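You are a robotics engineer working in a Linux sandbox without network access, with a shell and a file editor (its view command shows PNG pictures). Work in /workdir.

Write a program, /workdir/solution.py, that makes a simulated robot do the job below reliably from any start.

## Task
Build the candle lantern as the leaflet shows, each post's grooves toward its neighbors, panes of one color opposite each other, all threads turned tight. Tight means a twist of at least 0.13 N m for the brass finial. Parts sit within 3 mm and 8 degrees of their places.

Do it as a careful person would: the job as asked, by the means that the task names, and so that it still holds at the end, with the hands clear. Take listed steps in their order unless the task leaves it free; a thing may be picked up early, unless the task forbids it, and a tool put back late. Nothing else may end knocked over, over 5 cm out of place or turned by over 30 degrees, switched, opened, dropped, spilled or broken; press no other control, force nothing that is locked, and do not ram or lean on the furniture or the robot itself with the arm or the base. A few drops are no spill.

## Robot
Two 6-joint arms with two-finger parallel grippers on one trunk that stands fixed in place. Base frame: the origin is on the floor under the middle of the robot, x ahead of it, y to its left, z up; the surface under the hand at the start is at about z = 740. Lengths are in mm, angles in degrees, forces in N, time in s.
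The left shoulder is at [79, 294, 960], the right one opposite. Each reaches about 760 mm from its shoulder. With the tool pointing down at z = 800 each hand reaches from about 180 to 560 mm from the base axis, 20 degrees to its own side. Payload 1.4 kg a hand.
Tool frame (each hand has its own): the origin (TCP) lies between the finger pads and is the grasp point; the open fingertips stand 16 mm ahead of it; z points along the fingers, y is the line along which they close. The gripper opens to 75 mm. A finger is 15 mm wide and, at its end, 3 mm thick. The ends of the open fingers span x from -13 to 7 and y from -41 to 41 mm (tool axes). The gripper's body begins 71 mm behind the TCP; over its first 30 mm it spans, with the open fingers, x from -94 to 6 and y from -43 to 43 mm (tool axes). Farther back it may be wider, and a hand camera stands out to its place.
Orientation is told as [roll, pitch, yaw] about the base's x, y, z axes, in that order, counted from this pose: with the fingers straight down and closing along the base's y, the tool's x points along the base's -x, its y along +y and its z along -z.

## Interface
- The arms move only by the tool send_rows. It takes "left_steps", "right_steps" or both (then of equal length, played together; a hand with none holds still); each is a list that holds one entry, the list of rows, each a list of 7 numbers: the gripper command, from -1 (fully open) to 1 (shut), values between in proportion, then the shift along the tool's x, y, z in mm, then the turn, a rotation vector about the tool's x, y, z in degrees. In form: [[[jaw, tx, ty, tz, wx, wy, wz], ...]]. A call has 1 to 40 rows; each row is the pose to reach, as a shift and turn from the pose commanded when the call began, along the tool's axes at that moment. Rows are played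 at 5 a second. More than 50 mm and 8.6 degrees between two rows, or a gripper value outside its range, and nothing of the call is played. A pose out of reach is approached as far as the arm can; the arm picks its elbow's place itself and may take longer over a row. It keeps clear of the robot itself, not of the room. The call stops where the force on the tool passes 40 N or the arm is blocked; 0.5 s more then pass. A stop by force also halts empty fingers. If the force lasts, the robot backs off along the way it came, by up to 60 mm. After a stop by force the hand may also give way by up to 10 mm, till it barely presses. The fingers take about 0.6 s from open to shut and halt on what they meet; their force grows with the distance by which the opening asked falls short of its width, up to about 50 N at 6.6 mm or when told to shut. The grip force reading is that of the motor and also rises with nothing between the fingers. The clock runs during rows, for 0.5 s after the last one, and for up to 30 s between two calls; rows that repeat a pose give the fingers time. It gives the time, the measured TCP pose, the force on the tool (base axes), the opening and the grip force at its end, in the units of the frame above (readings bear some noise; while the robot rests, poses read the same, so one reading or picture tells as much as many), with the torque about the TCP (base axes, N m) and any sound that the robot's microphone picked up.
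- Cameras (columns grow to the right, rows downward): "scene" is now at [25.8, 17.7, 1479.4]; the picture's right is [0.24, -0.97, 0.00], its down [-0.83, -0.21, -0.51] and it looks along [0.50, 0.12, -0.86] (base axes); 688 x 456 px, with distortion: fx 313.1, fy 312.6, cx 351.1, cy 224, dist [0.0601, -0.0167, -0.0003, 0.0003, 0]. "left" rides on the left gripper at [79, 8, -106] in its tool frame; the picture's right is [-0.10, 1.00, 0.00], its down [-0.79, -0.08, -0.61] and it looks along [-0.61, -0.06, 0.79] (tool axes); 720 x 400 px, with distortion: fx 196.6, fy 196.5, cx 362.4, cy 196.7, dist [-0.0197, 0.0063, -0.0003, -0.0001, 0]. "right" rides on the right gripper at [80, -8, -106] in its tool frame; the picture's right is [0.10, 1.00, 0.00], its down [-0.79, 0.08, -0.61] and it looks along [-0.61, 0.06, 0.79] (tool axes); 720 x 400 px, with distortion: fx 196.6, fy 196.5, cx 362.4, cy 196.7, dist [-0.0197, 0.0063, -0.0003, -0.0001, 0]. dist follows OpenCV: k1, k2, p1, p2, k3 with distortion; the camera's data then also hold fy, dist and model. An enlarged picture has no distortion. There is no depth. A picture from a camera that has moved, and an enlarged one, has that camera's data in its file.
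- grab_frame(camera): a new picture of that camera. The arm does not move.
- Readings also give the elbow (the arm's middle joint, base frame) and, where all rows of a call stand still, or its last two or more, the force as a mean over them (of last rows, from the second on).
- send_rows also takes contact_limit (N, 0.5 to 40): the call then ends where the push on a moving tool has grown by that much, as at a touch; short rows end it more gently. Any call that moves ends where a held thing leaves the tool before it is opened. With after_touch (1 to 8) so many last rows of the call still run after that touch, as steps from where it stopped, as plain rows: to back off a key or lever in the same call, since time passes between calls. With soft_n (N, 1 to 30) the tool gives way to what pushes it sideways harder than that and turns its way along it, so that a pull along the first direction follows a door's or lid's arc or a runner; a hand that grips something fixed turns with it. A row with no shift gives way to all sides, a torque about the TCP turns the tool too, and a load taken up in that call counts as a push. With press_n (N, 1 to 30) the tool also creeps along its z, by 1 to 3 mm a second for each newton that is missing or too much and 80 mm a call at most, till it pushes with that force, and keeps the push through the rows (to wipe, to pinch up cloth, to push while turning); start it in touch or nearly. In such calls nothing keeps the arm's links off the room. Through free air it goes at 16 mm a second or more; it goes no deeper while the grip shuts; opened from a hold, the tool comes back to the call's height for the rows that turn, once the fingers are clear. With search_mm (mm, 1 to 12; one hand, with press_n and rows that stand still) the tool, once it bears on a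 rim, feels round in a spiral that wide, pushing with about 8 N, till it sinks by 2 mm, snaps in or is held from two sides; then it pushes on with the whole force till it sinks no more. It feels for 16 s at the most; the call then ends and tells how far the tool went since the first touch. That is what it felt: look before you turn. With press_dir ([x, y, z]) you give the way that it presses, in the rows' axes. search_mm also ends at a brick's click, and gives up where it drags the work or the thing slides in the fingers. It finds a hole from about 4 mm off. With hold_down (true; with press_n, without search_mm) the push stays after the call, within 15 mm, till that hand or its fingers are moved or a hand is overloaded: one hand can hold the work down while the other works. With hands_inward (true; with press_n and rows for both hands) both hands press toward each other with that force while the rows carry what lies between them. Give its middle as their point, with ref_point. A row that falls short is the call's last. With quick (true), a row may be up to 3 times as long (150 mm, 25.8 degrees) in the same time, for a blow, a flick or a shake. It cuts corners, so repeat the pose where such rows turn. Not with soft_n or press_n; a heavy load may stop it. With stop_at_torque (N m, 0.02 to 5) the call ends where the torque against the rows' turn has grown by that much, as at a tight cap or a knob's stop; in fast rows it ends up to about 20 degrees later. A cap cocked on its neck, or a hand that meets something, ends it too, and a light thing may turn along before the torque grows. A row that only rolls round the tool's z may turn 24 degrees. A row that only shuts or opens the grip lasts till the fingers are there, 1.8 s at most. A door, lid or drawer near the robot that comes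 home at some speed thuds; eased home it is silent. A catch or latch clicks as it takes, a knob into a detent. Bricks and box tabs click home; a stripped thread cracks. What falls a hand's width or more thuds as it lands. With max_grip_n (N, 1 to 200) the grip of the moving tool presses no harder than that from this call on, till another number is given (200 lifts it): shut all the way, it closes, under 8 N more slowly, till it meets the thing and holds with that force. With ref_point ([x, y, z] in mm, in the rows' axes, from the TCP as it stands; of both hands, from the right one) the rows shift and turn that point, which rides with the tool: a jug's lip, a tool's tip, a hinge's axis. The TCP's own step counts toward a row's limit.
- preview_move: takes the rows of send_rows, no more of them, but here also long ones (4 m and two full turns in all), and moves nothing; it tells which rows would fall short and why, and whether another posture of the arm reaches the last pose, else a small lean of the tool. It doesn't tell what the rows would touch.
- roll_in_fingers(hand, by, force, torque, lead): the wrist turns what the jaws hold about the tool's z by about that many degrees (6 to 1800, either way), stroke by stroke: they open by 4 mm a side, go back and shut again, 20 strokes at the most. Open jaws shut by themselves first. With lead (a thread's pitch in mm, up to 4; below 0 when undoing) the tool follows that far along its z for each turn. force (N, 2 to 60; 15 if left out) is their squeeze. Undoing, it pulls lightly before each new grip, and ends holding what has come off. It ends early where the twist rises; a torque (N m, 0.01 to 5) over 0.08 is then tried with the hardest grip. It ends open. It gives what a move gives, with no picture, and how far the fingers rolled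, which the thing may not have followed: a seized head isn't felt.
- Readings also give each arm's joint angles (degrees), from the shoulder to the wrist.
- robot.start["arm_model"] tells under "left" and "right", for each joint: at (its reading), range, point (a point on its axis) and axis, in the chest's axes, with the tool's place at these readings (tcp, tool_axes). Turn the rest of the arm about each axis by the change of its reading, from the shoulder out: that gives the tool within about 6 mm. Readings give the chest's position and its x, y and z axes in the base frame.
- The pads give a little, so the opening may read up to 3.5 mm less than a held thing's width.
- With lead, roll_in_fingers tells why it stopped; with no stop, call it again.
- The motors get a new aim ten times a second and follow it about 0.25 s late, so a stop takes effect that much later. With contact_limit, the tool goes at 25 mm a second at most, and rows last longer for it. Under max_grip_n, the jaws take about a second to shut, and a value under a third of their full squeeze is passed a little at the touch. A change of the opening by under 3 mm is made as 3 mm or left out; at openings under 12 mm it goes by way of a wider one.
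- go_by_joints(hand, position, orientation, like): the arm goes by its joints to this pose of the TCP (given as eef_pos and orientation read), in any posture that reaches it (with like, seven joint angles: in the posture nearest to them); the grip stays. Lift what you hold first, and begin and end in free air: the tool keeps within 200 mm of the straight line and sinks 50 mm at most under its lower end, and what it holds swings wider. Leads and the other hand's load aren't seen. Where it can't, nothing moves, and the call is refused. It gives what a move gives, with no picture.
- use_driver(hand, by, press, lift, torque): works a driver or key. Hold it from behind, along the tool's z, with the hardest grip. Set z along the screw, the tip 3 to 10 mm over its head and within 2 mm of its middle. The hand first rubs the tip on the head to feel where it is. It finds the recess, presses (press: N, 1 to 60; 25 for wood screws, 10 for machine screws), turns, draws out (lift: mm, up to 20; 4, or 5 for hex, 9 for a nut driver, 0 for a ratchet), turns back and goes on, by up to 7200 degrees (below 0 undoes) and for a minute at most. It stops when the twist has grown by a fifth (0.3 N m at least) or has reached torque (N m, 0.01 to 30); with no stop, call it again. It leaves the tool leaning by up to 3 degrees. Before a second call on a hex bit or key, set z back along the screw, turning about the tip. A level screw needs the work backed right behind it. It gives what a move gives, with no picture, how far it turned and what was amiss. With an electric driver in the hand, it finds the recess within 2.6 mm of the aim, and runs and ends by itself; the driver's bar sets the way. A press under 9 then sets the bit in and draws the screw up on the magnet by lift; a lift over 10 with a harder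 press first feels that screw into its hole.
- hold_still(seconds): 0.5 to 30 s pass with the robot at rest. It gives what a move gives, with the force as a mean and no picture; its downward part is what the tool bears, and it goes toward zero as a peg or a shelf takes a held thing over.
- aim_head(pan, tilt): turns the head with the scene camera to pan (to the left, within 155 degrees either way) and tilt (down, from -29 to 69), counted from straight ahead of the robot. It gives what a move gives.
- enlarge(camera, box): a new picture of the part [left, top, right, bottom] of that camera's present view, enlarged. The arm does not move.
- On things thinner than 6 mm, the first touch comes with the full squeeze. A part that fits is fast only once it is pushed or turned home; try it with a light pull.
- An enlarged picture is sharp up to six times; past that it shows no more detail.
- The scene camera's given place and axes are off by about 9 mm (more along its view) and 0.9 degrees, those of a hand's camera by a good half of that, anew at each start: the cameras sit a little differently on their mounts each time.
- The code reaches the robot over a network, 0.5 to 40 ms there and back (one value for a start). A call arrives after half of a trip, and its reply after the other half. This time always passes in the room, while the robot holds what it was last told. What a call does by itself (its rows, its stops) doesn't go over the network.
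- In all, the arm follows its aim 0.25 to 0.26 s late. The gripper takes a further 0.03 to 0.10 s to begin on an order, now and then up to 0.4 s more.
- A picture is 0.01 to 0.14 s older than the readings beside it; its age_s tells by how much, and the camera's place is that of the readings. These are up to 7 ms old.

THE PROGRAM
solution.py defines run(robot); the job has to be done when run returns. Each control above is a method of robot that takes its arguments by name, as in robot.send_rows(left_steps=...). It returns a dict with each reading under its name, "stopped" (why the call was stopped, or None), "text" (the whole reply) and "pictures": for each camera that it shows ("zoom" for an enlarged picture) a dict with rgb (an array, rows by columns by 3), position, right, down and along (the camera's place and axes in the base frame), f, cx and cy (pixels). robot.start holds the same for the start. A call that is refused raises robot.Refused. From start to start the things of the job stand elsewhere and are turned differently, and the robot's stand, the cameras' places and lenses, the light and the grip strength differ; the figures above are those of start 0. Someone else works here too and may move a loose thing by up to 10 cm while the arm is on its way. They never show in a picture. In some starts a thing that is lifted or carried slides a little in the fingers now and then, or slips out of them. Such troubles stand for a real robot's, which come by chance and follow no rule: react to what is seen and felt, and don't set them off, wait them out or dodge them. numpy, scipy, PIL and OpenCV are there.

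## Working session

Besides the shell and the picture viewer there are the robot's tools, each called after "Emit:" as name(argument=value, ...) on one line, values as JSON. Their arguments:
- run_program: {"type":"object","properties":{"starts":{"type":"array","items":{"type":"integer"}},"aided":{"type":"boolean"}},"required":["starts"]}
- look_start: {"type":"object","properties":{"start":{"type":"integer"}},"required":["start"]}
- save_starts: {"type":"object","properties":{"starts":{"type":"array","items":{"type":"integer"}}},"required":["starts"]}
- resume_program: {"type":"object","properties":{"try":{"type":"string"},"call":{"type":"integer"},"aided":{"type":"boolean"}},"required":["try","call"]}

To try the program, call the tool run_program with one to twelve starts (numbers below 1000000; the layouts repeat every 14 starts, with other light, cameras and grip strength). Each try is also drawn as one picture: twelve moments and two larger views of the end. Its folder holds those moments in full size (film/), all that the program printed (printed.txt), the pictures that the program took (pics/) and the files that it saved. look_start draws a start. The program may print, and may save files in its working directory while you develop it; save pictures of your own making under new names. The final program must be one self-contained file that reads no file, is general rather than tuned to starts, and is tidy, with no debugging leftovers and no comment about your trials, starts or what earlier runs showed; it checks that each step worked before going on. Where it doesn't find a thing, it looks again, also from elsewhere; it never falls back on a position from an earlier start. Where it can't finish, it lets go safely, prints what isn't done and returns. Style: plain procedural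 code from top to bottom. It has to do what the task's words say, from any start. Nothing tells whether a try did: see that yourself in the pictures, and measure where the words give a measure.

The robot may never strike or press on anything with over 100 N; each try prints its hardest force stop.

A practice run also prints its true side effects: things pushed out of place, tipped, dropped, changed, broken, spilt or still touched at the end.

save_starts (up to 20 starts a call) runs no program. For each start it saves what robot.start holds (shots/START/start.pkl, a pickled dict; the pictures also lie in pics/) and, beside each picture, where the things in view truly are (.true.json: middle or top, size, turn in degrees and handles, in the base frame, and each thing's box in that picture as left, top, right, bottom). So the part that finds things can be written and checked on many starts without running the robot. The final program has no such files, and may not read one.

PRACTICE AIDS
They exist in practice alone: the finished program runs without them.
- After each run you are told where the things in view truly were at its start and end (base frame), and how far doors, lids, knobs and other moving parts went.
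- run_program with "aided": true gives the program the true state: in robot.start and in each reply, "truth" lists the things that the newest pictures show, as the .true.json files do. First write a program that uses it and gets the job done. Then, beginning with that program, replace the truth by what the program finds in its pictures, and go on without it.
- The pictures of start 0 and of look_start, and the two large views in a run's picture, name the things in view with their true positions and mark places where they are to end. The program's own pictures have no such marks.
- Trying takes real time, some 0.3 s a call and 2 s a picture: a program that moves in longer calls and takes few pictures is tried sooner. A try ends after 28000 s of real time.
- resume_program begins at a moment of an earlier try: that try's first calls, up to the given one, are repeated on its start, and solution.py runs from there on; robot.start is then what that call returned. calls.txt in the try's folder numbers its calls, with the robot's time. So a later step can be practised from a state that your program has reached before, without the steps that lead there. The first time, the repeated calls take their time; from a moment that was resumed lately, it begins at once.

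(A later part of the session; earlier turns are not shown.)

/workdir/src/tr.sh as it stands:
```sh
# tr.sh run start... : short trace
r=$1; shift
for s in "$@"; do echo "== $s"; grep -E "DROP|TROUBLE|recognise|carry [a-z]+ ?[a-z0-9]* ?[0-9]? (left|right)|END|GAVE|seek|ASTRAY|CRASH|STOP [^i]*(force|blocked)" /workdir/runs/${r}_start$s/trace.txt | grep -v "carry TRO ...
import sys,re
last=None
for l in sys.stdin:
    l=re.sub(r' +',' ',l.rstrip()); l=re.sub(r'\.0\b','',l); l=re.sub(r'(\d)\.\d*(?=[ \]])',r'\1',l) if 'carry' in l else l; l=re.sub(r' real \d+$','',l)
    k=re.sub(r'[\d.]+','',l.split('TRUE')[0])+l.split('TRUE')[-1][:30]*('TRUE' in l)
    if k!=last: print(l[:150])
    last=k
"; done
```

Emit:
run_program(starts=[85,86,87,88,89,90,91,92,93,94,95,96])

```text
start 85: the program ran to its end; ended at 2564 s after 2258 calls; force stops 0; side effects: lantern pane is still touched; picture: runs/045_start85/film.png
truly, at the start (base frame, mm): lantern base middle [401.0, 233.0, 820.0], turned -101.0 degrees; grooved post middle [513.0, 48.0, 814.0], turned -91.0 degrees; grooved post middle [513.0, -2.0, 814.0], turned -91.0 degrees; grooved post middle [512.0, -52.0, 814.0], turned -91.0 degrees; grooved post middle [512.0, -102.0, 814.0], turned -91.0 degrees; candle cup middle [355.0, 416.0, 749.0], turned 167.0 degrees; pillar candle middle [551.0, 306.0, 774.0], turned -147.0 degrees; pink pane middle [436.0, 419.0, 808.0], turned -77.0 degrees; teal pane middle [524.0, 440.0, 808.0], turned -77.0 degrees; pink pane middle [485.0, 430.0, 808.0], turned -77.0 degrees; teal pane middle [572.0, 451.0, 808.0], turned -77.0 degrees; top frame middle [297.0, 17.0, 745.0], turned 29.0 degrees; brass finial middle [219.0, 195.0, 752.0], turned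 -147.0 degrees; brass finial middle [548.0, 149.0, 752.0], turned 161.0 degrees; brass finial middle [365.0, -193.0, 752.0], turned -101.0 degrees; post holder middle [512.0, -27.0, 756.0], turned -91.0 degrees
truly, at the end (base frame, mm): lantern base middle [305.0, -13.0, 820.0], turned 179.0 degrees; grooved post middle [255.0, 37.0, 818.0], turned -91.0 degrees; grooved post middle [355.0, -63.0, 818.0], turned 88.0 degrees; grooved post middle [254.0, -62.0, 818.0], turned -1.0 degrees; grooved post middle [356.0, 37.0, 818.0], turned 180.0 degrees; candle cup middle [305.0, -13.0, 765.0], turned 92.0 degrees; pillar candle middle [306.0, -12.0, 794.0], turned 158.0 degrees; pink pane middle [255.0, -12.0, 820.0], turned 90.0 degrees; teal pane middle [304.0, 37.0, 820.0], turned -180.0 degrees; pink pane middle [356.0, -14.0, 820.0], turned 90.0 degrees; teal pane middle [77.0, 528.0, 1015.0], turned -96.0 degrees; top frame middle [483.0, -329.0, 745.0], turned -145.0 degrees; brass finial middle [580.0, -179.0, 752.0], turned -103.0 degrees; brass finial middle [219.0, 195.0, 752.0], turned -147.0 degrees; brass finial middle [548.0, 149.0, 752.0], turned 161.0 degrees; brass finial middle [365.0, -193.0, 752.0], turned -101.0 degrees
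Trying again: the frame slipped out of the fingers
Trying again: the post 3 slipped out of the fingers
Trying again: the pane 3 does not go in
Trying again: the rack is not in sight
Trying again: the rack is not in sight
Trying again: the rack is not in sight
Trying again: the rack is not in sight
Trying again: the rack is not in sight
Trying again: the rack is not in sight
Trying again: the rack is not in sight
Trying again: the rack is not in sight
Trying again: the rack is not in sight
Trying again: the rack is not in sight
Giving up: the rack is not in sight. Not done: slide in the teal panes; put the rack back; lay on the top frame; put on the finials; turn the finials tight.
The left hand: the rack is not in sight

start 86: the program ran to its end; ended at 1937 s after 1497 calls; force stops 0; side effects: none; picture: runs/045_start86/film.png
truly, at the start (base frame, mm): lantern base middle [549.0, 161.0, 820.0], turned 162.0 degrees; grooved post middle [492.0, -31.0, 814.0], turned -76.0 degrees; grooved post middle [504.0, -80.0, 814.0], turned -76.0 degrees; grooved post middle [516.0, -128.0, 814.0], turned -76.0 degrees; grooved post middle [529.0, -177.0, 814.0], turned -76.0 degrees; candle cup middle [402.0, 99.0, 749.0], turned -118.0 degrees; pillar candle middle [617.0, -24.0, 774.0], turned -141.0 degrees; pink pane middle [279.0, 323.0, 808.0], turned -86.0 degrees; teal pane middle [369.0, 330.0, 808.0], turned -86.0 degrees; pink pane middle [329.0, 327.0, 808.0], turned -86.0 degrees; teal pane middle [419.0, 333.0, 808.0], turned -86.0 degrees; top frame middle [378.0, -382.0, 745.0], turned -92.0 degrees; brass finial middle [528.0, -282.0, 752.0], turned 38.0 degrees; brass finial middle [356.0, -205.0, 752.0], turned -63.0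 degrees; brass finial middle [368.0, 7.0, 752.0], turned -160.0 degrees; brass finial middle [670.0, -237.0, 752.0], turned -174.0 degrees
truly, at the end (base frame, mm): lantern base middle [314.0, -35.0, 820.0], turned 178.0 degrees; grooved post middle [266.0, 18.0, 818.0], turned -93.0 degrees; grooved post middle [362.0, -86.0, 818.0], turned 87.0 degrees; grooved post middle [262.0, -82.0, 818.0], turned -2.0 degrees; candle cup middle [314.0, -35.0, 765.0], turned -105.0 degrees; pillar candle middle [315.0, -35.0, 794.0], turned -151.0 degrees; pink pane middle [364.0, -36.0, 820.0], turned 88.0 degrees; teal pane middle [313.0, -84.0, 820.0], turned 178.0 degrees; pink pane middle [264.0, -32.0, 820.0], turned 88.0 degrees; teal pane middle [316.0, 15.0, 820.0], turned 177.0 degrees; top frame middle [315.0, -34.0, 885.0], turned -2.0 degrees; brass finial middle [266.0, 17.0, 902.0], turned 86.0 degrees; brass finial middle [362.0, -87.0, 902.0], turned -75.0 degrees; brass finial middle [262.0, -83.0, 902.0], turned 98.0 degrees; brass finial middle [366.0, 13.0, 902.0], turned 142.0 degrees

start 87: the program ran to its end; ended at 2296 s after 1706 calls; force stops 0; side effects: none; picture: runs/045_start87/film.png
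truly, at the start (base frame, mm): lantern base middle [509.0, 213.0, 820.0], turned -77.0 degrees; grooved post middle [548.0, 8.0, 814.0], turned -88.0 degrees; grooved post middle [550.0, -42.0, 814.0], turned -88.0 degrees; grooved post middle [552.0, -92.0, 814.0], turned -88.0 degrees; grooved post middle [554.0, -142.0, 814.0], turned -88.0 degrees; candle cup middle [292.0, 303.0, 749.0], turned -80.0 degrees; pillar candle middle [335.0, 212.0, 774.0], turned 8.0 degrees; pink pane middle [466.0, 407.0, 808.0], turned -79.0 degrees; teal pane middle [554.0, 424.0, 808.0], turned -79.0 degrees; pink pane middle [515.0, 416.0, 808.0], turned -79.0 degrees; teal pane middle [603.0, 434.0, 808.0], turned -79.0 degrees; top frame middle [415.0, -45.0, 745.0], turned -90.0 degrees; brass finial middle [297.0, -108.0, 752.0], turned 146.0 degrees; brass finial middle [622.0, -32.0, 752.0], turned 122.0 degrees; brass finial middle [280.0, 67.0, 752.0], turned -166.0 degrees; brass finial middle [459.0, -191.0, 752.0], turned -170.0 degrees
truly, at the end (base frame, mm): lantern base middle [335.0, 15.0, 820.0], turned -91.0 degrees; grooved post middle [286.0, 66.0, 818.0], turned -92.0 degrees; grooved post middle [383.0, -36.0, 818.0], turned 89.0 degrees; grooved post middle [387.0, 64.0, 818.0], turned 178.0 degrees; grooved post middle [284.0, -34.0, 818.0], turned -3.0 degrees; candle cup middle [335.0, 15.0, 765.0], turned -126.0 degrees; pillar candle middle [336.0, 16.0, 794.0], turned -56.0 degrees; pink pane middle [285.0, 17.0, 820.0], turned 89.0 degrees; teal pane middle [336.0, 65.0, 820.0], turned 179.0 degrees; pink pane middle [385.0, 14.0, 820.0], turned 88.0 degrees; top frame middle [336.0, 15.0, 885.0], turned 88.0 degrees; brass finial middle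 [286.0, 66.0, 902.0], turned -171.0 degrees; brass finial middle [386.0, 64.0, 902.0], turned -157.0 degrees; brass finial middle [284.0, -34.0, 902.0], turned 156.0 degrees; brass finial middle [384.0, -36.0, 902.0], turned -152.0 degrees
Trying again: the candle is not where it was
Trying again: the finial 1 slipped out of the fingers
Trying again: the finial 1 slipped out of the fingers

start 88: the program ran to its end; ended at 2034 s after 1601 calls; force stops 0; side effects: none; picture: runs/045_start88/film.png
truly, at the start (base frame, mm): lantern base middle [572.0, 217.0, 820.0], turned -98.0 degrees; grooved post middle [498.0, 55.0, 814.0], turned -99.0 degrees; grooved post middle [490.0, 6.0, 814.0], turned -99.0 degrees; grooved post middle [482.0, -44.0, 814.0], turned -99.0 degrees; grooved post middle [475.0, -93.0, 814.0], turned -99.0 degrees; candle cup middle [394.0, 228.0, 749.0], turned 153.0 degrees; pillar candle middle [395.0, 352.0, 774.0], turned -137.0 degrees; pink pane middle [468.0, 434.0, 808.0], turned -91.0 degrees; teal pane middle [558.0, 432.0, 808.0], turned -91.0 degrees; pink pane middle [518.0, 433.0, 808.0], turned -91.0 degrees; teal pane middle [608.0, 431.0, 808.0], turned -91.0 degrees; top frame middle [337.0, -47.0, 745.0], turned -100.0 degrees; brass finial middle [486.0, -163.0, 752.0], turned 43.0 degrees; brass finial middle [386.0, -275.0, 752.0], turned -130.0 degrees; brass finial middle [592.0, 104.0, 752.0], turned 13.0 degrees; brass finial middle [446.0, 127.0, 752.0], turned 101.0 degrees
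truly, at the end (base frame, mm): lantern base middle [317.0, 2.0, 820.0], turned -2.0 degrees; grooved post middle [369.0, 50.0, 818.0], turned 178.0 degrees; grooved post middle [365.0, -50.0, 818.0], turned 86.0 degrees; grooved post middle [265.0, -46.0, 818.0], turned -2.0 degrees; grooved post middle [269.0, 54.0, 818.0], turned -94.0 degrees; candle cup middle [317.0, 2.0, 765.0], turned -164.0 degrees; pillar candle middle [317.0, 2.0, 794.0], turned -154.0 degrees; pink pane middle [267.0, 4.0, 820.0], turned 88.0 degrees; teal pane middle [315.0, -47.0, 820.0], turned 178.0 degrees; pink pane middle [367.0, 0.0, 820.0], turned 88.0 degrees; teal pane middle [320.0, 51.0, 820.0], turned 178.0 degrees; top frame middle [317.0, 2.0, 885.0], turned -1.0 degrees; brass finial middle [269.0, 54.0, 902.0], turned 12.0 degrees; brass finial middle [365.0, -50.0, 902.0], turned 127.0 degrees; brass finial middle [369.0, 50.0, 902.0], turned 12.0 degrees; brass finial middle [265.0, -46.0, 902.0], turned 43.0 degrees
Trying again: the left arm was stopped: it fell short
Trying again: the base is not where it was

start 89: the program ran to its end; ended at 2031 s after 1573 calls; force stops 0; side effects: none; picture: runs/045_start89/film.png
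truly, at the start (base frame, mm): lantern base middle [539.0, 126.0, 820.0], turned -104.0 degrees; grooved post middle [578.0, -19.0, 814.0], turned -120.0 degrees; grooved post middle [553.0, -62.0, 814.0], turned -120.0 degrees; grooved post middle [527.0, -105.0, 814.0], turned -120.0 degrees; grooved post middle [502.0, -149.0, 814.0], turned -120.0 degrees; candle cup middle [452.0, 261.0, 749.0], turned 74.0 degrees; pillar candle middle [291.0, 350.0, 774.0], turned 137.0 degrees; pink pane middle [409.0, 468.0, 808.0], turned -115.0 degrees; teal pane middle [490.0, 431.0, 808.0], turned -115.0 degrees; pink pane middle [454.0, 447.0, 808.0], turned -115.0 degrees; teal pane middle [536.0, 410.0, 808.0], turned -115.0 degrees; top frame middle [364.0, -27.0, 745.0], turned 3.0 degrees; brass finial middle [400.0, 184.0, 752.0], turned 15.0 degrees; brass finial middle [309.0, 89.0, 752.0], turned 23.0 degrees; brass finial middle [349.0, -143.0, 752.0], turned 25.0 degrees; brass finial middle [475.0, -306.0, 752.0], turned 155.0 degrees
truly, at the end (base frame, mm): lantern base middle [305.0, -27.0, 820.0], turned -92.0 degrees; grooved post middle [353.0, -79.0, 818.0], turned 86.0 degrees; grooved post middle [357.0, 21.0, 818.0], turned 176.0 degrees; grooved post middle [253.0, -75.0, 818.0], turned -2.0 degrees; grooved post middle [258.0, 25.0, 818.0], turned -94.0 degrees; candle cup middle [306.0, -27.0, 765.0], turned -18.0 degrees; pillar candle middle [306.0, -28.0, 794.0], turned 30.0 degrees; pink pane middle [255.0, -26.0, 820.0], turned 88.0 degrees; teal pane middle [304.0, -77.0, 820.0], turned 178.0 degrees; pink pane middle [355.0, -30.0, 820.0], turned 88.0 degrees; top frame middle [305.0, -27.0, 885.0], turned -93.0 degrees; brass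 finial middle [358.0, 21.0, 902.0], turned -74.0 degrees; brass finial middle [253.0, -75.0, 902.0], turned 71.0 degrees; brass finial middle [353.0, -79.0, 902.0], turned -35.0 degrees; brass finial middle [258.0, 25.0, 902.0], turned 142.0 degrees
Trying again: the finial 3 is not where it was

start 90: the program ran to its end; ended at 1858 s after 1380 calls; force stops 0; side effects: none; picture: runs/045_start90/film.png
truly, at the start (base frame, mm): lantern base middle [385.0, 245.0, 820.0], turned -3.0 degrees; grooved post middle [545.0, -7.0, 814.0], turned -93.0 degrees; grooved post middle [542.0, -57.0, 814.0], turned -93.0 degrees; grooved post middle [540.0, -107.0, 814.0], turned -93.0 degrees; grooved post middle [537.0, -157.0, 814.0], turned -93.0 degrees; candle cup middle [540.0, 168.0, 749.0], turned 8.0 degrees; pillar candle middle [520.0, 303.0, 774.0], turned 137.0 degrees; pink pane middle [356.0, 421.0, 808.0], turned -58.0 degrees; teal pane middle [432.0, 469.0, 808.0], turned -58.0 degrees; pink pane middle [398.0, 448.0, 808.0], turned -58.0 degrees; teal pane middle [474.0, 496.0, 808.0], turned -58.0 degrees; top frame middle [380.0, 42.0, 745.0], turned -119.0 degrees; brass finial middle [471.0, -175.0, 752.0], turned -176.0 degrees; brass finial middle [393.0, -123.0, 752.0], turned -155.0 degrees; brass finial middle [640.0, -149.0, 752.0], turned -151.0 degrees; brass finial middle [537.0, -299.0, 752.0], turned 43.0 degrees
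truly, at the end (base frame, mm): lantern base middle [321.0, 9.0, 820.0], turned -92.0 degrees; grooved post middle [273.0, 61.0, 818.0], turned -93.0 degrees; grooved post middle [373.0, 57.0, 818.0], turned 178.0 degrees; grooved post middle [269.0, -40.0, 818.0], turned -1.0 degrees; grooved post middle [370.0, -43.0, 818.0], turned 89.0 degrees; candle cup middle [322.0, 9.0, 765.0], turned -69.0 degrees; pillar candle middle [323.0, 9.0, 794.0], turned 75.0 degrees; pink pane middle [271.0, 11.0, 820.0], turned -92.0 degrees; teal pane middle [324.0, 59.0, 820.0], turned -2.0 degrees; pink pane middle [372.0, 7.0, 820.0], turned -92.0 degrees; teal pane middle [321.0, -41.0, 820.0], turned -2.0 degrees; top frame middle [322.0, 9.0, 885.0], turned 178.0 degrees; brass finial middle [273.0, 61.0, 902.0], turned -152.0 degrees; brass finial middle [373.0, 58.0, 902.0], turned 166.0 degrees; brass finial middle [270.0, -39.0, 902.0], turned -80.0 degrees; brass finial middle [370.0, -42.0, 902.0], turned 22.0 degrees

start 91: the program ran to its end; ended at 1940 s after 1449 calls; force stops 0; side effects: none; picture: runs/045_start91/film.png
truly, at the start (base frame, mm): lantern base middle [537.0, 142.0, 820.0], turned 167.0 degrees; grooved post middle [541.0, -66.0, 814.0], turned -90.0 degrees; grooved post middle [541.0, -116.0, 814.0], turned -90.0 degrees; grooved post middle [541.0, -166.0, 814.0], turned -90.0 degrees; grooved post middle [541.0, -216.0, 814.0], turned -90.0 degrees; candle cup middle [392.0, 95.0, 749.0], turned -143.0 degrees; pillar candle middle [353.0, 245.0, 774.0], turned -18.0 degrees; pink pane middle [376.0, 385.0, 808.0], turned -104.0 degrees; teal pane middle [463.0, 363.0, 808.0], turned -104.0 degrees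; pink pane middle [424.0, 373.0, 808.0], turned -104.0 degrees; teal pane middle [512.0, 352.0, 808.0], turned -104.0 degrees; top frame middle [367.0, -109.0, 745.0], turned -29.0 degrees; brass finial middle [591.0, -10.0, 752.0], turned 81.0 degrees; brass finial middle [481.0, -351.0, 752.0], turned 77.0 degrees; brass finial middle [458.0, -239.0, 752.0], turned 77.0 degrees; pane holder middle [444.0, 368.0, 754.0], turned -104.0 degrees
truly, at the end (base frame, mm): lantern base middle [302.0, -37.0, 820.0], turned 179.0 degrees; grooved post middle [252.0, -86.0, 818.0], turned -2.0 degrees; grooved post middle [353.0, 13.0, 818.0], turned 178.0 degrees; grooved post middle [253.0, 14.0, 818.0], turned -92.0 degrees; grooved post middle [351.0, -87.0, 818.0], turned 88.0 degrees; candle cup middle [303.0, -37.0, 765.0], turned -69.0 degrees; pillar candle middle [302.0, -36.0, 794.0], turned -59.0 degrees; pink pane middle [252.0, -36.0, 820.0], turned 89.0 degrees; teal pane middle [303.0, 13.0, 820.0], turned 179.0 degrees; pink pane middle [352.0, -38.0, 820.0], turned 89.0 degrees; teal pane middle [302.0, -86.0, 820.0], turned 179.0 degrees; top frame middle [302.0, -36.0, 885.0], turned 179.0 degrees; brass finial middle [353.0, 13.0, 902.0], turned 57.0 degrees; brass finial middle [251.0, -86.0, 902.0], turned 127.0 degrees; brass finial middle [253.0, 14.0, 902.0], turned -99.0 degrees; brass finial middle [351.0, -87.0, 902.0], turned 83.0 degrees

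start 92: the program ran to its end; ended at 1965 s after 1568 calls; force stops 0; side effects: none; picture: runs/045_start92/film.png
truly, at the start (base frame, mm): lantern base middle [452.0, -3.0, 820.0], turned 28.0 degrees; grooved post middle [484.0, -216.0, 814.0], turned -135.0 degrees; grooved post middle [449.0, -251.0, 814.0], turned -135.0 degrees; grooved post middle [414.0, -286.0, 814.0], turned -135.0 degrees; grooved post middle [378.0, -322.0, 814.0], turned -135.0 degrees; candle cup middle [527.0, 170.0, 749.0], turned -65.0 degrees; pillar candle middle [589.0, 97.0, 774.0], turned -176.0 degrees; pink pane middle [676.0, 180.0, 808.0], turned -137.0 degrees; teal pane middle [737.0, 114.0, 808.0], turned -137.0 degrees; pink pane middle [710.0, 143.0, 808.0], turned -137.0 degrees; teal pane middle [771.0, 77.0, 808.0], turned -137.0 degrees; top frame middle [630.0, -103.0, 745.0], turned -137.0 degrees; brass finial middle [549.0, -262.0, 752.0], turned -54.0 degrees; brass finial middle [309.0, -297.0, 752.0], turned 71.0 degrees; brass finial middle [354.0, -241.0, 752.0], turned -80.0 degrees; brass finial middle [367.0, -88.0, 752.0], turned 34.0 degrees
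truly, at the end (base frame, mm): lantern base middle [386.0, -19.0, 820.0], turned -2.0 degrees; grooved post middle [338.0, 33.0, 818.0], turned -93.0 degrees; grooved post middle [437.0, 29.0, 818.0], turned 177.0 degrees; grooved post middle [334.0, -67.0, 818.0], turned -2.0 degrees; grooved post middle [434.0, -71.0, 818.0], turned 86.0 degrees; pillar candle middle [386.0, -19.0, 794.0], turned 153.0 degrees; pink pane middle [436.0, -21.0, 820.0], turned 88.0 degrees; teal pane middle [388.0, 31.0, 820.0], turned 178.0 degrees; pink pane middle [335.0, -17.0, 820.0], turned 88.0 degrees; teal pane middle [385.0, -69.0, 820.0], turned 178.0 degrees; top frame middle [385.0, -19.0, 885.0], turned 178.0 degrees; brass finial middle [434.0, -71.0, 902.0], turned -112.0 degrees; brass finial middle [334.0, -67.0, 902.0], turned 60.0 degrees; brass finial middle [438.0, 29.0, 902.0], turned -94.0 degrees; brass finial middle [338.0, 33.0, 902.0], turned 143.0 degrees

start 93: the program ran to its end; ended at 1933 s after 1496 calls; force stops 0; side effects: none; picture: runs/045_start93/film.png
truly, at the start (base frame, mm): lantern base middle [525.0, 218.0, 820.0], turned -74.0 degrees; grooved post middle [657.0, 64.0, 814.0], turned -88.0 degrees; grooved post middle [659.0, 14.0, 814.0], turned -88.0 degrees; grooved post middle [660.0, -36.0, 814.0], turned -88.0 degrees; grooved post middle [662.0, -86.0, 814.0], turned -88.0 degrees; candle cup middle [369.0, 228.0, 749.0], turned 46.0 degrees; pillar candle middle [653.0, 265.0, 774.0], turned -115.0 degrees; pink pane middle [444.0, 423.0, 808.0], turned -91.0 degrees; teal pane middle [534.0, 422.0, 808.0], turned -91.0 degrees; pink pane middle [494.0, 423.0, 808.0], turned -91.0 degrees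; teal pane middle [584.0, 421.0, 808.0], turned -91.0 degrees; top frame middle [411.0, -42.0, 745.0], turned 37.0 degrees; brass finial middle [439.0, -261.0, 752.0], turned 37.0 degrees; brass finial middle [458.0, -206.0, 752.0], turned 67.0 degrees; brass finial middle [562.0, -198.0, 752.0], turned -97.0 degrees; brass finial middle [386.0, -202.0, 752.0], turned -137.0 degrees
truly, at the end (base frame, mm): lantern base middle [372.0, 6.0, 820.0], turned -92.0 degrees; grooved post middle [424.0, 54.0, 818.0], turned 178.0 degrees; grooved post middle [420.0, -46.0, 818.0], turned 88.0 degrees; grooved post middle [320.0, -42.0, 818.0], turned -3.0 degrees; grooved post middle [323.0, 58.0, 818.0], turned -92.0 degrees; candle cup middle [372.0, 6.0, 765.0], turned 13.0 degrees; pillar candle middle [372.0, 7.0, 794.0], turned -133.0 degrees; pink pane middle [374.0, 56.0, 820.0], turned 178.0 degrees; teal pane middle [322.0, 9.0, 820.0], turned 88.0 degrees; pink pane middle [371.0, -44.0, 820.0], turned 178.0 degrees; teal pane middle [422.0, 5.0, 820.0], turned 88.0 degrees; top frame middle [372.0, 7.0, 885.0], turned -2.0 degrees; brass finial middle [324.0, 58.0, 902.0], turned 97.0 degrees; brass finial middle [424.0, 54.0, 902.0], turned 67.0 degrees; brass finial middle [420.0, -46.0, 902.0], turned -95.0 degrees; brass finial middle [320.0, -42.0, 902.0], turned -113.0 degrees
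Trying again: the finial 0 is not where it was

start 94: the program ran to its end; ended at 2505 s after 2840 calls; force stops 0; side effects: none; picture: runs/045_start94/film.png
truly, at the start (base frame, mm): lantern base middle [523.0, 227.0, 820.0], turned -132.0 degrees; grooved post middle [642.0, 71.0, 814.0], turned -86.0 degrees; grooved post middle [646.0, 21.0, 814.0], turned -86.0 degrees; grooved post middle [650.0, -29.0, 814.0], turned -86.0 degrees; grooved post middle [654.0, -78.0, 814.0], turned -86.0 degrees; candle cup middle [636.0, 424.0, 749.0], turned 68.0 degrees; pillar candle middle [301.0, 248.0, 774.0], turned 84.0 degrees; pink pane middle [381.0, 461.0, 808.0], turned -70.0 degrees; teal pane middle [466.0, 492.0, 808.0], turned -70.0 degrees; pink pane middle [428.0, 478.0, 808.0], turned -70.0 degrees; teal pane middle [513.0, 509.0, 808.0], turned -70.0 degrees; top frame middle [387.0, -61.0, 745.0], turned 168.0 degrees; brass finial middle [553.0, 74.0, 752.0], turned -77.0 degrees; brass finial middle [566.0, -185.0, 752.0], turned 51.0 degrees; brass finial middle [618.0, -169.0, 752.0], turned 171.0 degrees; brass finial middle [493.0, -280.0, 752.0], turned -21.0 degrees
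truly, at the end (base frame, mm): lantern base middle [337.0, -12.0, 820.0], turned -180.0 degrees; grooved post middle [386.0, 39.0, 818.0], turned 179.0 degrees; grooved post middle [287.0, -62.0, 818.0], turned 0.0 degrees; grooved post middle [287.0, 38.0, 818.0], turned -89.0 degrees; grooved post middle [388.0, -62.0, 818.0], turned 0.0 degrees; pillar candle middle [337.0, -13.0, 794.0], turned 114.0 degrees; pink pane middle [287.0, -11.0, 820.0], turned 90.0 degrees; teal pane middle [336.0, 39.0, 820.0], turned -180.0 degrees; pink pane middle [387.0, -12.0, 820.0], turned 91.0 degrees; teal pane middle [357.0, 492.0, 808.0], turned -85.0 degrees; top frame middle [355.0, -375.0, 745.0], turned 48.0 degrees; brass finial middle [553.0, 74.0, 752.0], turned -77.0 degrees; brass finial middle [566.0, -185.0, 752.0], turned 51.0 degrees; brass finial middle [618.0, -169.0, 752.0], turned 171.0 degrees; brass finial middle [493.0, -280.0, 752.0], turned -21.0 degrees; pane holder middle [425.0, 497.0, 754.0], turned -86.0 degrees
Trying again: the post 3 slipped out of the fingers
Trying again: the pane 3 does not go in
Trying again: the pane 3 does not go in
Trying again: the pane 3 does not go in
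Trying again: the pane 3 does not go in
Trying again: the pane 3 does not go in
Trying again: the pane 3 does not go in
Trying again: the pane 3 does not go in
Trying again: the pane 3 does not go in
Trying again: the pane 3 does not go in
Trying again: the pane 3 does not go in
Trying again: the pane 3 does not go in
Giving up: the pane 3 does not go in. Not done: slide in the teal panes; put the rack back; lay on the top frame; put on the finials; turn the finials tight.

start 95: the program ran to its end; ended at 1905 s after 1467 calls; force stops 0; side effects: none; picture: runs/045_start95/film.png
truly, at the start (base frame, mm): lantern base middle [507.0, 20.0, 820.0], turned -2.0 degrees; grooved post middle [573.0, -107.0, 814.0], turned -103.0 degrees; grooved post middle [561.0, -155.0, 814.0], turned -103.0 degrees; grooved post middle [550.0, -204.0, 814.0], turned -103.0 degrees; grooved post middle [539.0, -253.0, 814.0], turned -103.0 degrees; candle cup middle [376.0, 111.0, 749.0], turned -21.0 degrees; pillar candle middle [591.0, 154.0, 774.0], turned 103.0 degrees; pink pane middle [354.0, 264.0, 808.0], turned -86.0 degrees; teal pane middle [444.0, 270.0, 808.0], turned -86.0 degrees; pink pane middle [404.0, 267.0, 808.0], turned -86.0 degrees; teal pane middle [494.0, 273.0, 808.0], turned -86.0 degrees; top frame middle [414.0, -166.0, 745.0], turned -6.0 degrees; brass finial middle [360.0, -14.0, 752.0], turned -110.0 degrees; brass finial middle [524.0, -318.0, 752.0], turned 106.0 degrees; brass finial middle [294.0, -269.0, 752.0], turned -84.0 degrees; brass finial middle [457.0, -299.0, 752.0], turned -2.0 degrees
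truly, at the end (base frame, mm): lantern base middle [323.0, -28.0, 820.0], turned 1.0 degrees; grooved post middle [374.0, -77.0, 818.0], turned 91.0 degrees; grooved post middle [272.0, 21.0, 818.0], turned -89.0 degrees; grooved post middle [274.0, -80.0, 818.0], turned 2.0 degrees; candle cup middle [323.0, -29.0, 765.0], turned 25.0 degrees; pillar candle middle [323.0, -29.0, 794.0], turned 60.0 degrees; pink pane middle [273.0, -29.0, 820.0], turned -89.0 degrees; teal pane middle [322.0, 21.0, 820.0], turned 1.0 degrees; pink pane middle [373.0, -28.0, 820.0], turned -89.0 degrees; teal pane middle [325.0, -78.0, 820.0], turned 1.0 degrees; top frame middle [322.0, -29.0, 885.0], turned -178.0 degrees; brass finial middle [274.0, -80.0, 902.0], turned 17.0 degrees; brass finial middle [374.0, -77.0, 902.0], turned 110.0 degrees; brass finial middle [372.0, 23.0, 902.0], turned 25.0 degrees; brass finial middle [272.0, 20.0, 902.0], turned -59.0 degrees

start 96: the program ran to its end; ended at 1942 s after 1448 calls; force stops 0; side effects: none; picture: runs/045_start96/film.png
truly, at the start (base frame, mm): lantern base middle [538.0, 110.0, 820.0], turned -97.0 degrees; grooved post middle [536.0, -26.0, 814.0], turned -105.0 degrees; grooved post middle [523.0, -74.0, 814.0], turned -105.0 degrees; grooved post middle [510.0, -123.0, 814.0], turned -105.0 degrees; grooved post middle [497.0, -171.0, 814.0], turned -105.0 degrees; candle cup middle [628.0, 265.0, 749.0], turned -110.0 degrees; pillar candle middle [508.0, 232.0, 774.0], turned -51.0 degrees; pink pane middle [352.0, 385.0, 808.0], turned -89.0 degrees; teal pane middle [442.0, 387.0, 808.0], turned -89.0 degrees; pink pane middle [402.0, 386.0, 808.0], turned -89.0 degrees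; teal pane middle [492.0, 388.0, 808.0], turned -89.0 degrees; top frame middle [368.0, 140.0, 745.0], turned 0.0 degrees; brass finial middle [459.0, -293.0, 752.0], turned -135.0 degrees; brass finial middle [399.0, 1.0, 752.0], turned 124.0 degrees; brass finial middle [390.0, -208.0, 752.0], turned 57.0 degrees; brass finial middle [726.0, -100.0, 752.0], turned -170.0 degrees
truly, at the end (base frame, mm): lantern base middle [360.0, -40.0, 820.0], turned -91.0 degrees; grooved post middle [410.0, 9.0, 818.0], turned -180.0 degrees; grooved post middle [309.0, -90.0, 818.0], turned -2.0 degrees; grooved post middle [409.0, -91.0, 818.0], turned 90.0 degrees; grooved post middle [310.0, 10.0, 818.0], turned -91.0 degrees; pillar candle middle [360.0, -40.0, 794.0], turned -67.0 degrees; pink pane middle [310.0, -40.0, 820.0], turned 89.0 degrees; teal pane middle [360.0, 9.0, 820.0], turned 179.0 degrees; pink pane middle [410.0, -41.0, 820.0], turned 89.0 degrees; teal pane middle [359.0, -91.0, 820.0], turned 180.0 degrees; top frame middle [360.0, -40.0, 885.0], turned -1.0 degrees; brass finial middle [311.0, 10.0, 902.0], turned -99.0 degrees; brass finial middle [310.0, -90.0, 902.0], turned 151.0 degrees; brass finial middle [410.0, -91.0, 902.0], turned 7.0 degrees; brass finial middle [411.0, 9.0, 902.0], turned 146.0 degrees
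Trying again: the finial 1 is not where it was
```

```bash
cd /workdir/src; sh tr.sh 045 85 94
```

```text
== 85
 88 115s carry frame right tilt 10 cost 4 to [ 492 -320 740 -0 -0 -120]
 125 163s recognise frame True [317.8 -31.7 745. ] lean 0 None score 2.42 TRUE []
 127 176s carry frame right tilt 10 cost 4 to [ 492 -320 740 0 0 35]
 146 206s carry base left tilt 20 cost 0 to [320 0 740 0 0 180]
 167 239s carry cup left tilt 25 cost 2 to [ 0 0 16 0 0 -45]
 216 300s carry candle left tilt 30 cost 0 to [ 0 0 19 0 0 -30]
 260 354s carry post 2 right tilt 25 cost 0 to [ 50 50 15 0 0 180]
 305 409s carry post 3 right tilt 30 cost 0 to [ 50 -50 15 0 0 90]
 341 455s recognise post 3 True [437.7 56.8 749.4] lean 90 fallen None score 2.10 TRUE []
 343 470s carry post 3 left tilt 70 cost 1 to [300 322 740 0 0 27]
 367 516s recognise post 3 True [297.1 322.2 802. ] lean 0 None score 1.05 TRUE []
 367 516s carry post 3 left tilt 30 cost 0 to [-50 -50 15 0 0 0]
 412 576s carry post 0 left tilt 35 cost 1 to [ 50 -50 15 0 0 90]
 451 627s carry post 1 left tilt 35 cost 4 to [-50 50 15 0 0 -0]
 502 686s carry post 1 right tilt 20 cost 0 to [-50 50 15 -0 -0 -90]
 523 718s carry pane 0 left tilt 25 cost 0 to [ 50 -0 20 -0 -0 -90]
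 580 783s carry pane 1 left tilt 30 cost 1 to [-50 0 20 -0 -0 -90]
 651 860s carry pane 2 left tilt 30 cost 1 to [ -0 -50 20 0 0 -0]
 696 920s carry rack left tilt 40 cost 2 to [492 465 740 -0 -0 -94]
 713 944s carry pane 3 left tilt 55 cost 2 to [ 0 50 20 0 0 0]
 890 1084s ASTRAY [ 7.9 1.9 6.8 -0.3 1.2 -0.2] [-86.2 -18.4 103.8 62.1 88.5 -1.9] [-86.5 -18.6 105.9 61.4 88.7 -2. ] ["left joints allow a turn about 
 891 1086s ASTRAY [ 7.9 1.9 6.8 -0.3 1.2 -0.2] [-86.2 -18.4 103.8 62.1 88.5 -1.9] [-86.5 -18.6 105.9 61.4 88.7 -2. ] []
 912 1087s seek_from_above ['rack', 'base']
1036 1225s seek_from_above ['rack', 'base']
2256 2561s persist TROUBLE the rack is not in sight
2258 2564s END real 3870 cpu 538 MB 423
== 94
 88 107s carry frame right tilt 10 cost 4 to [ 348 -368 740 0 0 138]
 107 136s carry base left tilt 20 cost 0 to [330 0 740 0 0 180]
 128 170s carry cup left tilt 30 cost 2 to [ 0 0 16 -0 -0 -90]
 171 222s carry candle left tilt 30 cost 0 to [ 0 0 19 0 0 60]
 215 273s carry post 3 right tilt 45 cost 1 to [ 50 -50 15 0 0 90]
 250 320s recognise post 3 False TRUE []
 271 351s seek_from_above ['post 3']
 286 388s recognise post 3 True [641.4 -67.4 814.8] lean 0 holder score 0.66 TRUE []
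 288 404s carry post 3 right tilt 45 cost 1 to [-50 50 15 -0 -0 -90]
 337 457s carry post 0 left tilt 45 cost 1 to [-50 -50 15 0 0 0]
 413 530s carry post 2 right tilt 50 cost 1 to [ 50 -50 15 0 0 90]
 464 588s carry post 1 right tilt 60 cost 1 to [ 50 50 15 0 0 180]
 503 639s carry pane 0 left tilt 25 cost 0 to [ 50 -0 20 -0 -0 -90]
 560 708s carry pane 1 left tilt 35 cost 1 to [-50 0 20 -0 -0 -90]
 611 771s carry pane 2 left tilt 30 cost 0 to [ -0 -50 20 0 0 -0]
 650 826s carry rack left tilt 40 cost 1 to [411 502 740 0 0 -86]
 667 848s carry pane 3 left tilt 40 cost 0 to [ 0 50 20 0 0 0]
1035 1114s carry pane 3 left tilt 39 cost 0 to [ 0 50 20 0 0 0]
1196 1230s carry pane 3 left tilt 37 cost 1 to [ 0 -67 8 0 0 0 ]
1242 1269s carry pane 3 left tilt 40 cost 0 to [ 0 50 20 0 0 0]
1749 1649s carry pane 3 left tilt 40 cost 0 to [ 0 -67 8 0 0 0 ]
1789 1686s carry pane 3 left tilt 40 cost 0 to [ 0 50 20 0 0 0]
2236 2034s carry pane 3 left tilt 38 cost 0 to [ 0 -67 8 0 0 0 ]
2270 2069s carry pane 3 left tilt 40 cost 0 to [ 0 50 20 0 0 0]
2271 2078s ASTRAY [ -2.1 -8.8 -11.1 1.1 -0.4 0.3] [-85.6 -16.5 104.4 59. 90.1 -3.4] [-87.1 -17. 102.4 61. 90.3 -4.4] ["right joints allow a turn about
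2272 2079s ASTRAY [ -0.6 -8.8 -10.7 1.2 -0.3 0.3] [-85.6 -16.5 104.4 59. 90.1 -3.4] [-87. -17.2 102.8 61. 90.4 -4.4] []
2481 2227s carry pane 3 left tilt 41 cost 0 to [ 0 50 20 0 0 0]
2797 2459s persist TROUBLE the pane 3 does not go in
2798 2461s carry pane 3 left tilt 39 cost 1 to [ 0 -67 8 0 0 0 ]
2840 2505s END real 3715 cpu 392 MB 446
```

```bash
cd /workdir/src; cat p8_act.py
```

```text
# ---------------------------------------------------------------- taking and placing

# How far a load may have slid in the fingers: across them, toward a finger and downward, and its turns about these ways.
SLIDE = np.array([1, .6, 3, 1, 2, 1])


def leeway(body, unsure):
    """How far a body may lie from where the model has it."""
    turn = 1e-3 if body.kind in ROUND else 1.5
    if lies_flat(body):
        return np.array([3, 1e-3, 3, 1e-3, 2, 1e-3])
    if body.fallen:
        return np.repeat((1.5, 2), 3)
    if body.parent is None:
        return on_table(3, turn)
    if body.parent.kind == 'rack':
        return np.array([1, .3, 1e-3, 1.5, .1, .2])
    return on_table(1, 2 * turn, 3, 1) if unsure else on_table(.3, turn, .3, .2)


def look(hand, subject):
    """Fits the hands, the load and a thing on the table to new pictures of all cameras that face them."""
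    arm, load = world.arms[hand], load_of(hand)
    settle(hand)
    check_hold(hand)
    held, root = family(arm.body)[1:], subject and lineage(subject)[-1]
    fixed = family(root) if root else []
    points = corners_of(held + fixed)
    hands = [h for h in SIDE if h == hand or in_view(h, hand_pose(h), skin_points(held + fixed)).mean() > .08]
    pictures = [snap(h, points, 16) for h in hands] + [snap('scene', points, 6)]
    freedom = {**{h + ' hand': np.repeat((1, .25), 3) for h in hands}, **{b.name: leeway(b, b is subject) for b in fixed}}
    if load:
        T = where(load)
        put(arm.grip, upright(hand_pose(hand)[:3, 3], bearing(hand_pose(hand)[:3, 1]) - 90))
        put(load, T)
        freedom[arm.grip.name] = SLIDE
    before = {name: world.bodies[name].local for name in freedom}
    for doubt in (1, 2.5, 4):
        if root and doubt > 1:
            search(pictures, fixed, root, leeway(root, True) * doubt, 5, 400)
            if subject is not root:
                search(pictures, [subject], subject, leeway(subject, True) * doubt / 2, 4, 300)
        if load:
            fit(pictures, fixed, freedom, (6, 4))
            search(pictures, held, arm.grip, SLIDE * doubt * (.5, .6, .9, .6, .8, .6), 5, 400)
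        result = fit(pictures, fixed + held, freedom, (6, 4, 3, 2, 1.5, 1.2))
        missing = [b for b in (load, root, subject) if b and (result.share[b.name] < .5 if result.count[b.name] >= 12 else b is not root or b is subject)]
        if not missing:
            for h in hands:
                errors = world.arms[h].errors
                errors.root = hand_pose(h) @ inverse(before[h + ' hand']) @ errors.root
            return pictures
        for name, local in before.items():
            world.bodies[name].local = local
    raise Trouble('the %s is not where it was' % missing[0].name, missing[0])


def check_hold(hand):
    """Notices a load that has left the fingers."""
    load = load_of(hand)
    if load and world.arms[hand].opening < HANDLING[load.kind].width - 4.2:
        lose(load)
        load.dropped = True
        raise Trouble('the %s slipped out of the fingers' % load.name)


def feel_way(hand, T, step, limit):
    """Moves the tool straight to T, or until something is in the way. Gives the distance that is left."""
    left = length(hand_pose(hand)[:3, 3] - T[:3, 3])
    while glide(hand, T, step, contact_limit=limit):
        check_hold(hand)
        before, left = left, length(hand_pose(hand)[:3, 3] - T[:3, 3])
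        if before - left < 3 or left < 5:
            return left
    return 0.


def slide_to(hand, T, step=15.):
    stopped = glide(hand, T, step)
    check_hold(hand)
    if stopped:
        raise Trouble('the %s arm was stopped: %s' % (hand, stopped))


def reach_down(hand, body, T, hover):
    """Lowers the open fingers from this height over the grasp T to either side of a body."""
    slide_to(hand, withdrawn(T, hover - 5))
    if feel_way(hand, withdrawn(T, 5), 5, 6) > 3 or feel_way(hand, T, 1.5, 4) > 3.5:
        raise Trouble('something is in the way of the fingers at the %s' % body.name, body)


def pinch(hand, body, force=None):
    set_jaws(hand, 0, 1, max_grip_n=force or HANDLING[body.kind].force)
    rest()
    if not -4.2 < world.arms[hand].opening - HANDLING[body.kind].width < 2.5:
        raise Trouble('the fingers did not get the %s' % body.name, body)


def take(body, plan):
    """Grips a body. Gives the height to which it has to be lifted."""
    hand, body.local = plan.hand, body.local @ plan.twin
    pick = plan.grasp @ plan.skew
    hover = hover_height(body, where(body) @ pick, host_of(body))
    park(OTHER[hand])
    set_jaws(hand, plan.opening)
    travel(hand, joints_for(hand, withdrawn(where(body) @ pick, hover)))
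    pictures = look(hand, body)
    if body.kind == 'post' and not body.fallen and face_grooves(pictures, body):
        raise Trouble('the %s faces another way' % body.name)
    reach_down(hand, body, where(body) @ pick, hover)
    pinch(hand, body)
    put(body, hand_pose(hand) @ plan.skew @ inverse(hand_pose(hand)) @ where(body))
    attach(body, world.arms[hand].grip)
    return max(lift_height(body), hover)


def release(hand, parent):
    body = load_of(hand)
    set_jaws(hand, HANDLING[body.kind].opening, 2)
    attach(body, parent)
    body.fallen, body.dropped = body.fallen and parent is None, False
    if parent is None and not body.fallen:
        body.local = upright((*spot(body)[:2], TABLE), yaw_of(where(body)))


def miss_of(body, parent, target):
    """How far a body lies from its target: shift and turn in the target's frame."""
    miss = inverse(in_room(parent, target)) @ where(body)
    return to_six(miss @ upright(yaw=-yaw_of(miss)) if body.kind in ROUND else miss)


def over(hand, goal, target, height):
    """The pose of the hand in which its load is this high over its target."""
    return raised(in_room(goal.parent, target), height) @ grasp_of(hand)


def line_up(hand, goal, target):
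    """Brings the load to just above its place, until the pictures show it in line."""
    body = load_of(hand)
    for _ in range(4):
        slide_to(hand, over(hand, goal, target, max(miss_of(body, goal.parent, target)[2] - 1, goal.entry + 5)), 5)
        feel_way(hand, over(hand, goal, target, goal.entry + 5), 4, 4)
        look(hand, goal.parent)
        if length(miss_of(body, goal.parent, target)[:2]) < 1:
            break


def lead_in(hand, goal, target, hover):
    """With the other hand watching, lines the load up with its place and feels it in."""
    body, path = load_of(hand), over(hand, goal, target, np.linspace(0, hover, 4))
    mouth = apply(raised(in_room(goal.parent, target), goal.entry - 20), prism(body.shape.box[:4, :2] * .5, 0, 50))
    watch(OTHER[hand], mouth, path[0, :3, 1], joints_for(hand, path))
    look(hand, goal.parent)
    if hover > goal.entry + 40:
        slide_to(hand, over(hand, goal, target, hover - 4), 5)
        feel_way(hand, over(hand, goal, target, goal.entry + 14), 8, 6)
        look(hand, goal.parent)
    for attempt in range(8):
        line_up(hand, goal, target)
        aside = pose(np.append(world.random.normal(0, .25 * min(attempt, 4), 2), 0))
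        feel_way(hand, aside @ over(hand, goal, target, goal.entry + 2.5), 3, 3)
        feel_way(hand, aside @ over(hand, goal, target, max(goal.entry - 8, -1)), 1.5, 3)
        look(hand, goal.parent)
        miss = miss_of(body, goal.parent, target)
        if miss[2] < goal.entry - 2.2 and length(miss[:2]) < 3:
            return
        slide_to(hand, raised(aim_of(hand), 6), 5)
    raise Trouble('the %s does not go in' % body.name)


def seat(hand, goal, target):
    """Lowers the load until it stands. Where it sticks on the way, it is eased and set straight."""
    body = load_of(hand)
    for _ in range(4):
        height = miss_of(body, goal.parent, target)[2]
        if height < 12 or feel_way(hand, over(hand, goal, target, 10), 5, 8) < 5 or goal.parent is None:
            feel_way(hand, over(hand, goal, target, -2.5), 1.5, 4)
            return
        slide_to(hand, raised(aim_of(hand), 3), 3)
        look(hand, goal.parent)
        slide_to(hand, over(hand, goal, target, miss_of(body, goal.parent, target)[2]), 3)
    raise Trouble('the %s sticks' % body.name)


def shift_directly(hand, goal, target):
    """Lifts the load a little, if at all, and moves it straight to its place."""
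    start, grasp = where(load_of(hand)), grasp_of(hand)
    end = in_room(goal.parent, target)
    way = np.concatenate([between(start, raised(start, goal.entry), 3), raised(between(start, end, 8, 5), goal.entry)])
    stopped = play(hand, joints_for(hand, way @ grasp))
    check_hold(hand)
    if stopped:
        raise Trouble('the %s arm was stopped: %s' % (hand, stopped))
    if goal.entry:
        look(hand, goal.parent)
        seat(hand, goal, target)


def carry(body, goal, plan):
    """Takes a body, unless it is in a hand already, brings it to its target and looks at the result."""
    hand, target, arm, height = plan.hand, plan.target, world.arms[plan.hand], 0
    arm.goal = goal
    if not holder_of(body):
        arm.tries, height = 0, take(body, plan)
    if goal.direct:
        shift_directly(hand, goal, target)
    else:
        slide_to(hand, raised(aim_of(hand), height), 6)
        hover = approach_height(body, in_room(goal.parent, target), grasp_of(hand), goal.parent)
        travel(hand, joints_for(hand, over(hand, goal, target, hover)))
        if goal.entry:
            lead_in(hand, goal, target, hover)
        seat(hand, goal, target)
    release(hand, goal.parent)
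    slide_to(hand, withdrawn(aim_of(hand), hover_height(body, hand_pose(hand), goal.parent)), 10)
    if not body.fallen:
        look(hand, body)
        return
    lose(body)
    if not inspect(body, body.last):
        raise Trouble('the %s is not where it was set down' % body.name)


def way_out(hand):
    """Joint angles that lift the hand straight up until it and its load are free, and whether the arm reaches so far."""
    load, heights = load_of(hand), np.arange(1, 220, 6.)
    least = max(lift_height(load) if load else 0, TABLE + 150 - hand_pose(hand)[2, 3])
    joints = joints_for(hand, raised(hand_pose(hand), heights))
    joints = joints[:np.append(slack(hand, joints) < -4, True).argmax()]
    if len(joints) == 0:
        return joints, True
    gaps = clearance(hand, joints, loaded_bulk(hand), surroundings(hand), 14)
    merits = np.minimum(gaps, 14) + np.minimum(heights[:len(joints)], least) / 10
    return joints[:merits.argmax() + 1], gaps[merits.argmax()] > 3


def back_out(hand):
    """Frees the hand. A load that it cannot lift clear is left where it is; that one is given back."""
    arm, load = world.arms[hand], load_of(hand)
    joints, free = way_out(hand)
    left = load if load and (arm.goal.direct or not free) else None
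    if left:
        release(hand, arm.goal.parent)
        joints, _ = way_out(hand)
    elif not load and arm.jaw > .99:
        set_jaws(hand, min(arm.opening + 16, 75), 2)
    if len(joints) > 1:
        play(hand, joints, contact_limit=15)
    return left


def regroup(suspect):
    """After trouble: frees and lifts the hands and looks over the table again."""
    for hand in SIDE:
        try:
            check_hold(hand)
        except Trouble as trouble:
            print(trouble)
        suspect = back_out(hand) or suspect
    resurvey(suspect)
```

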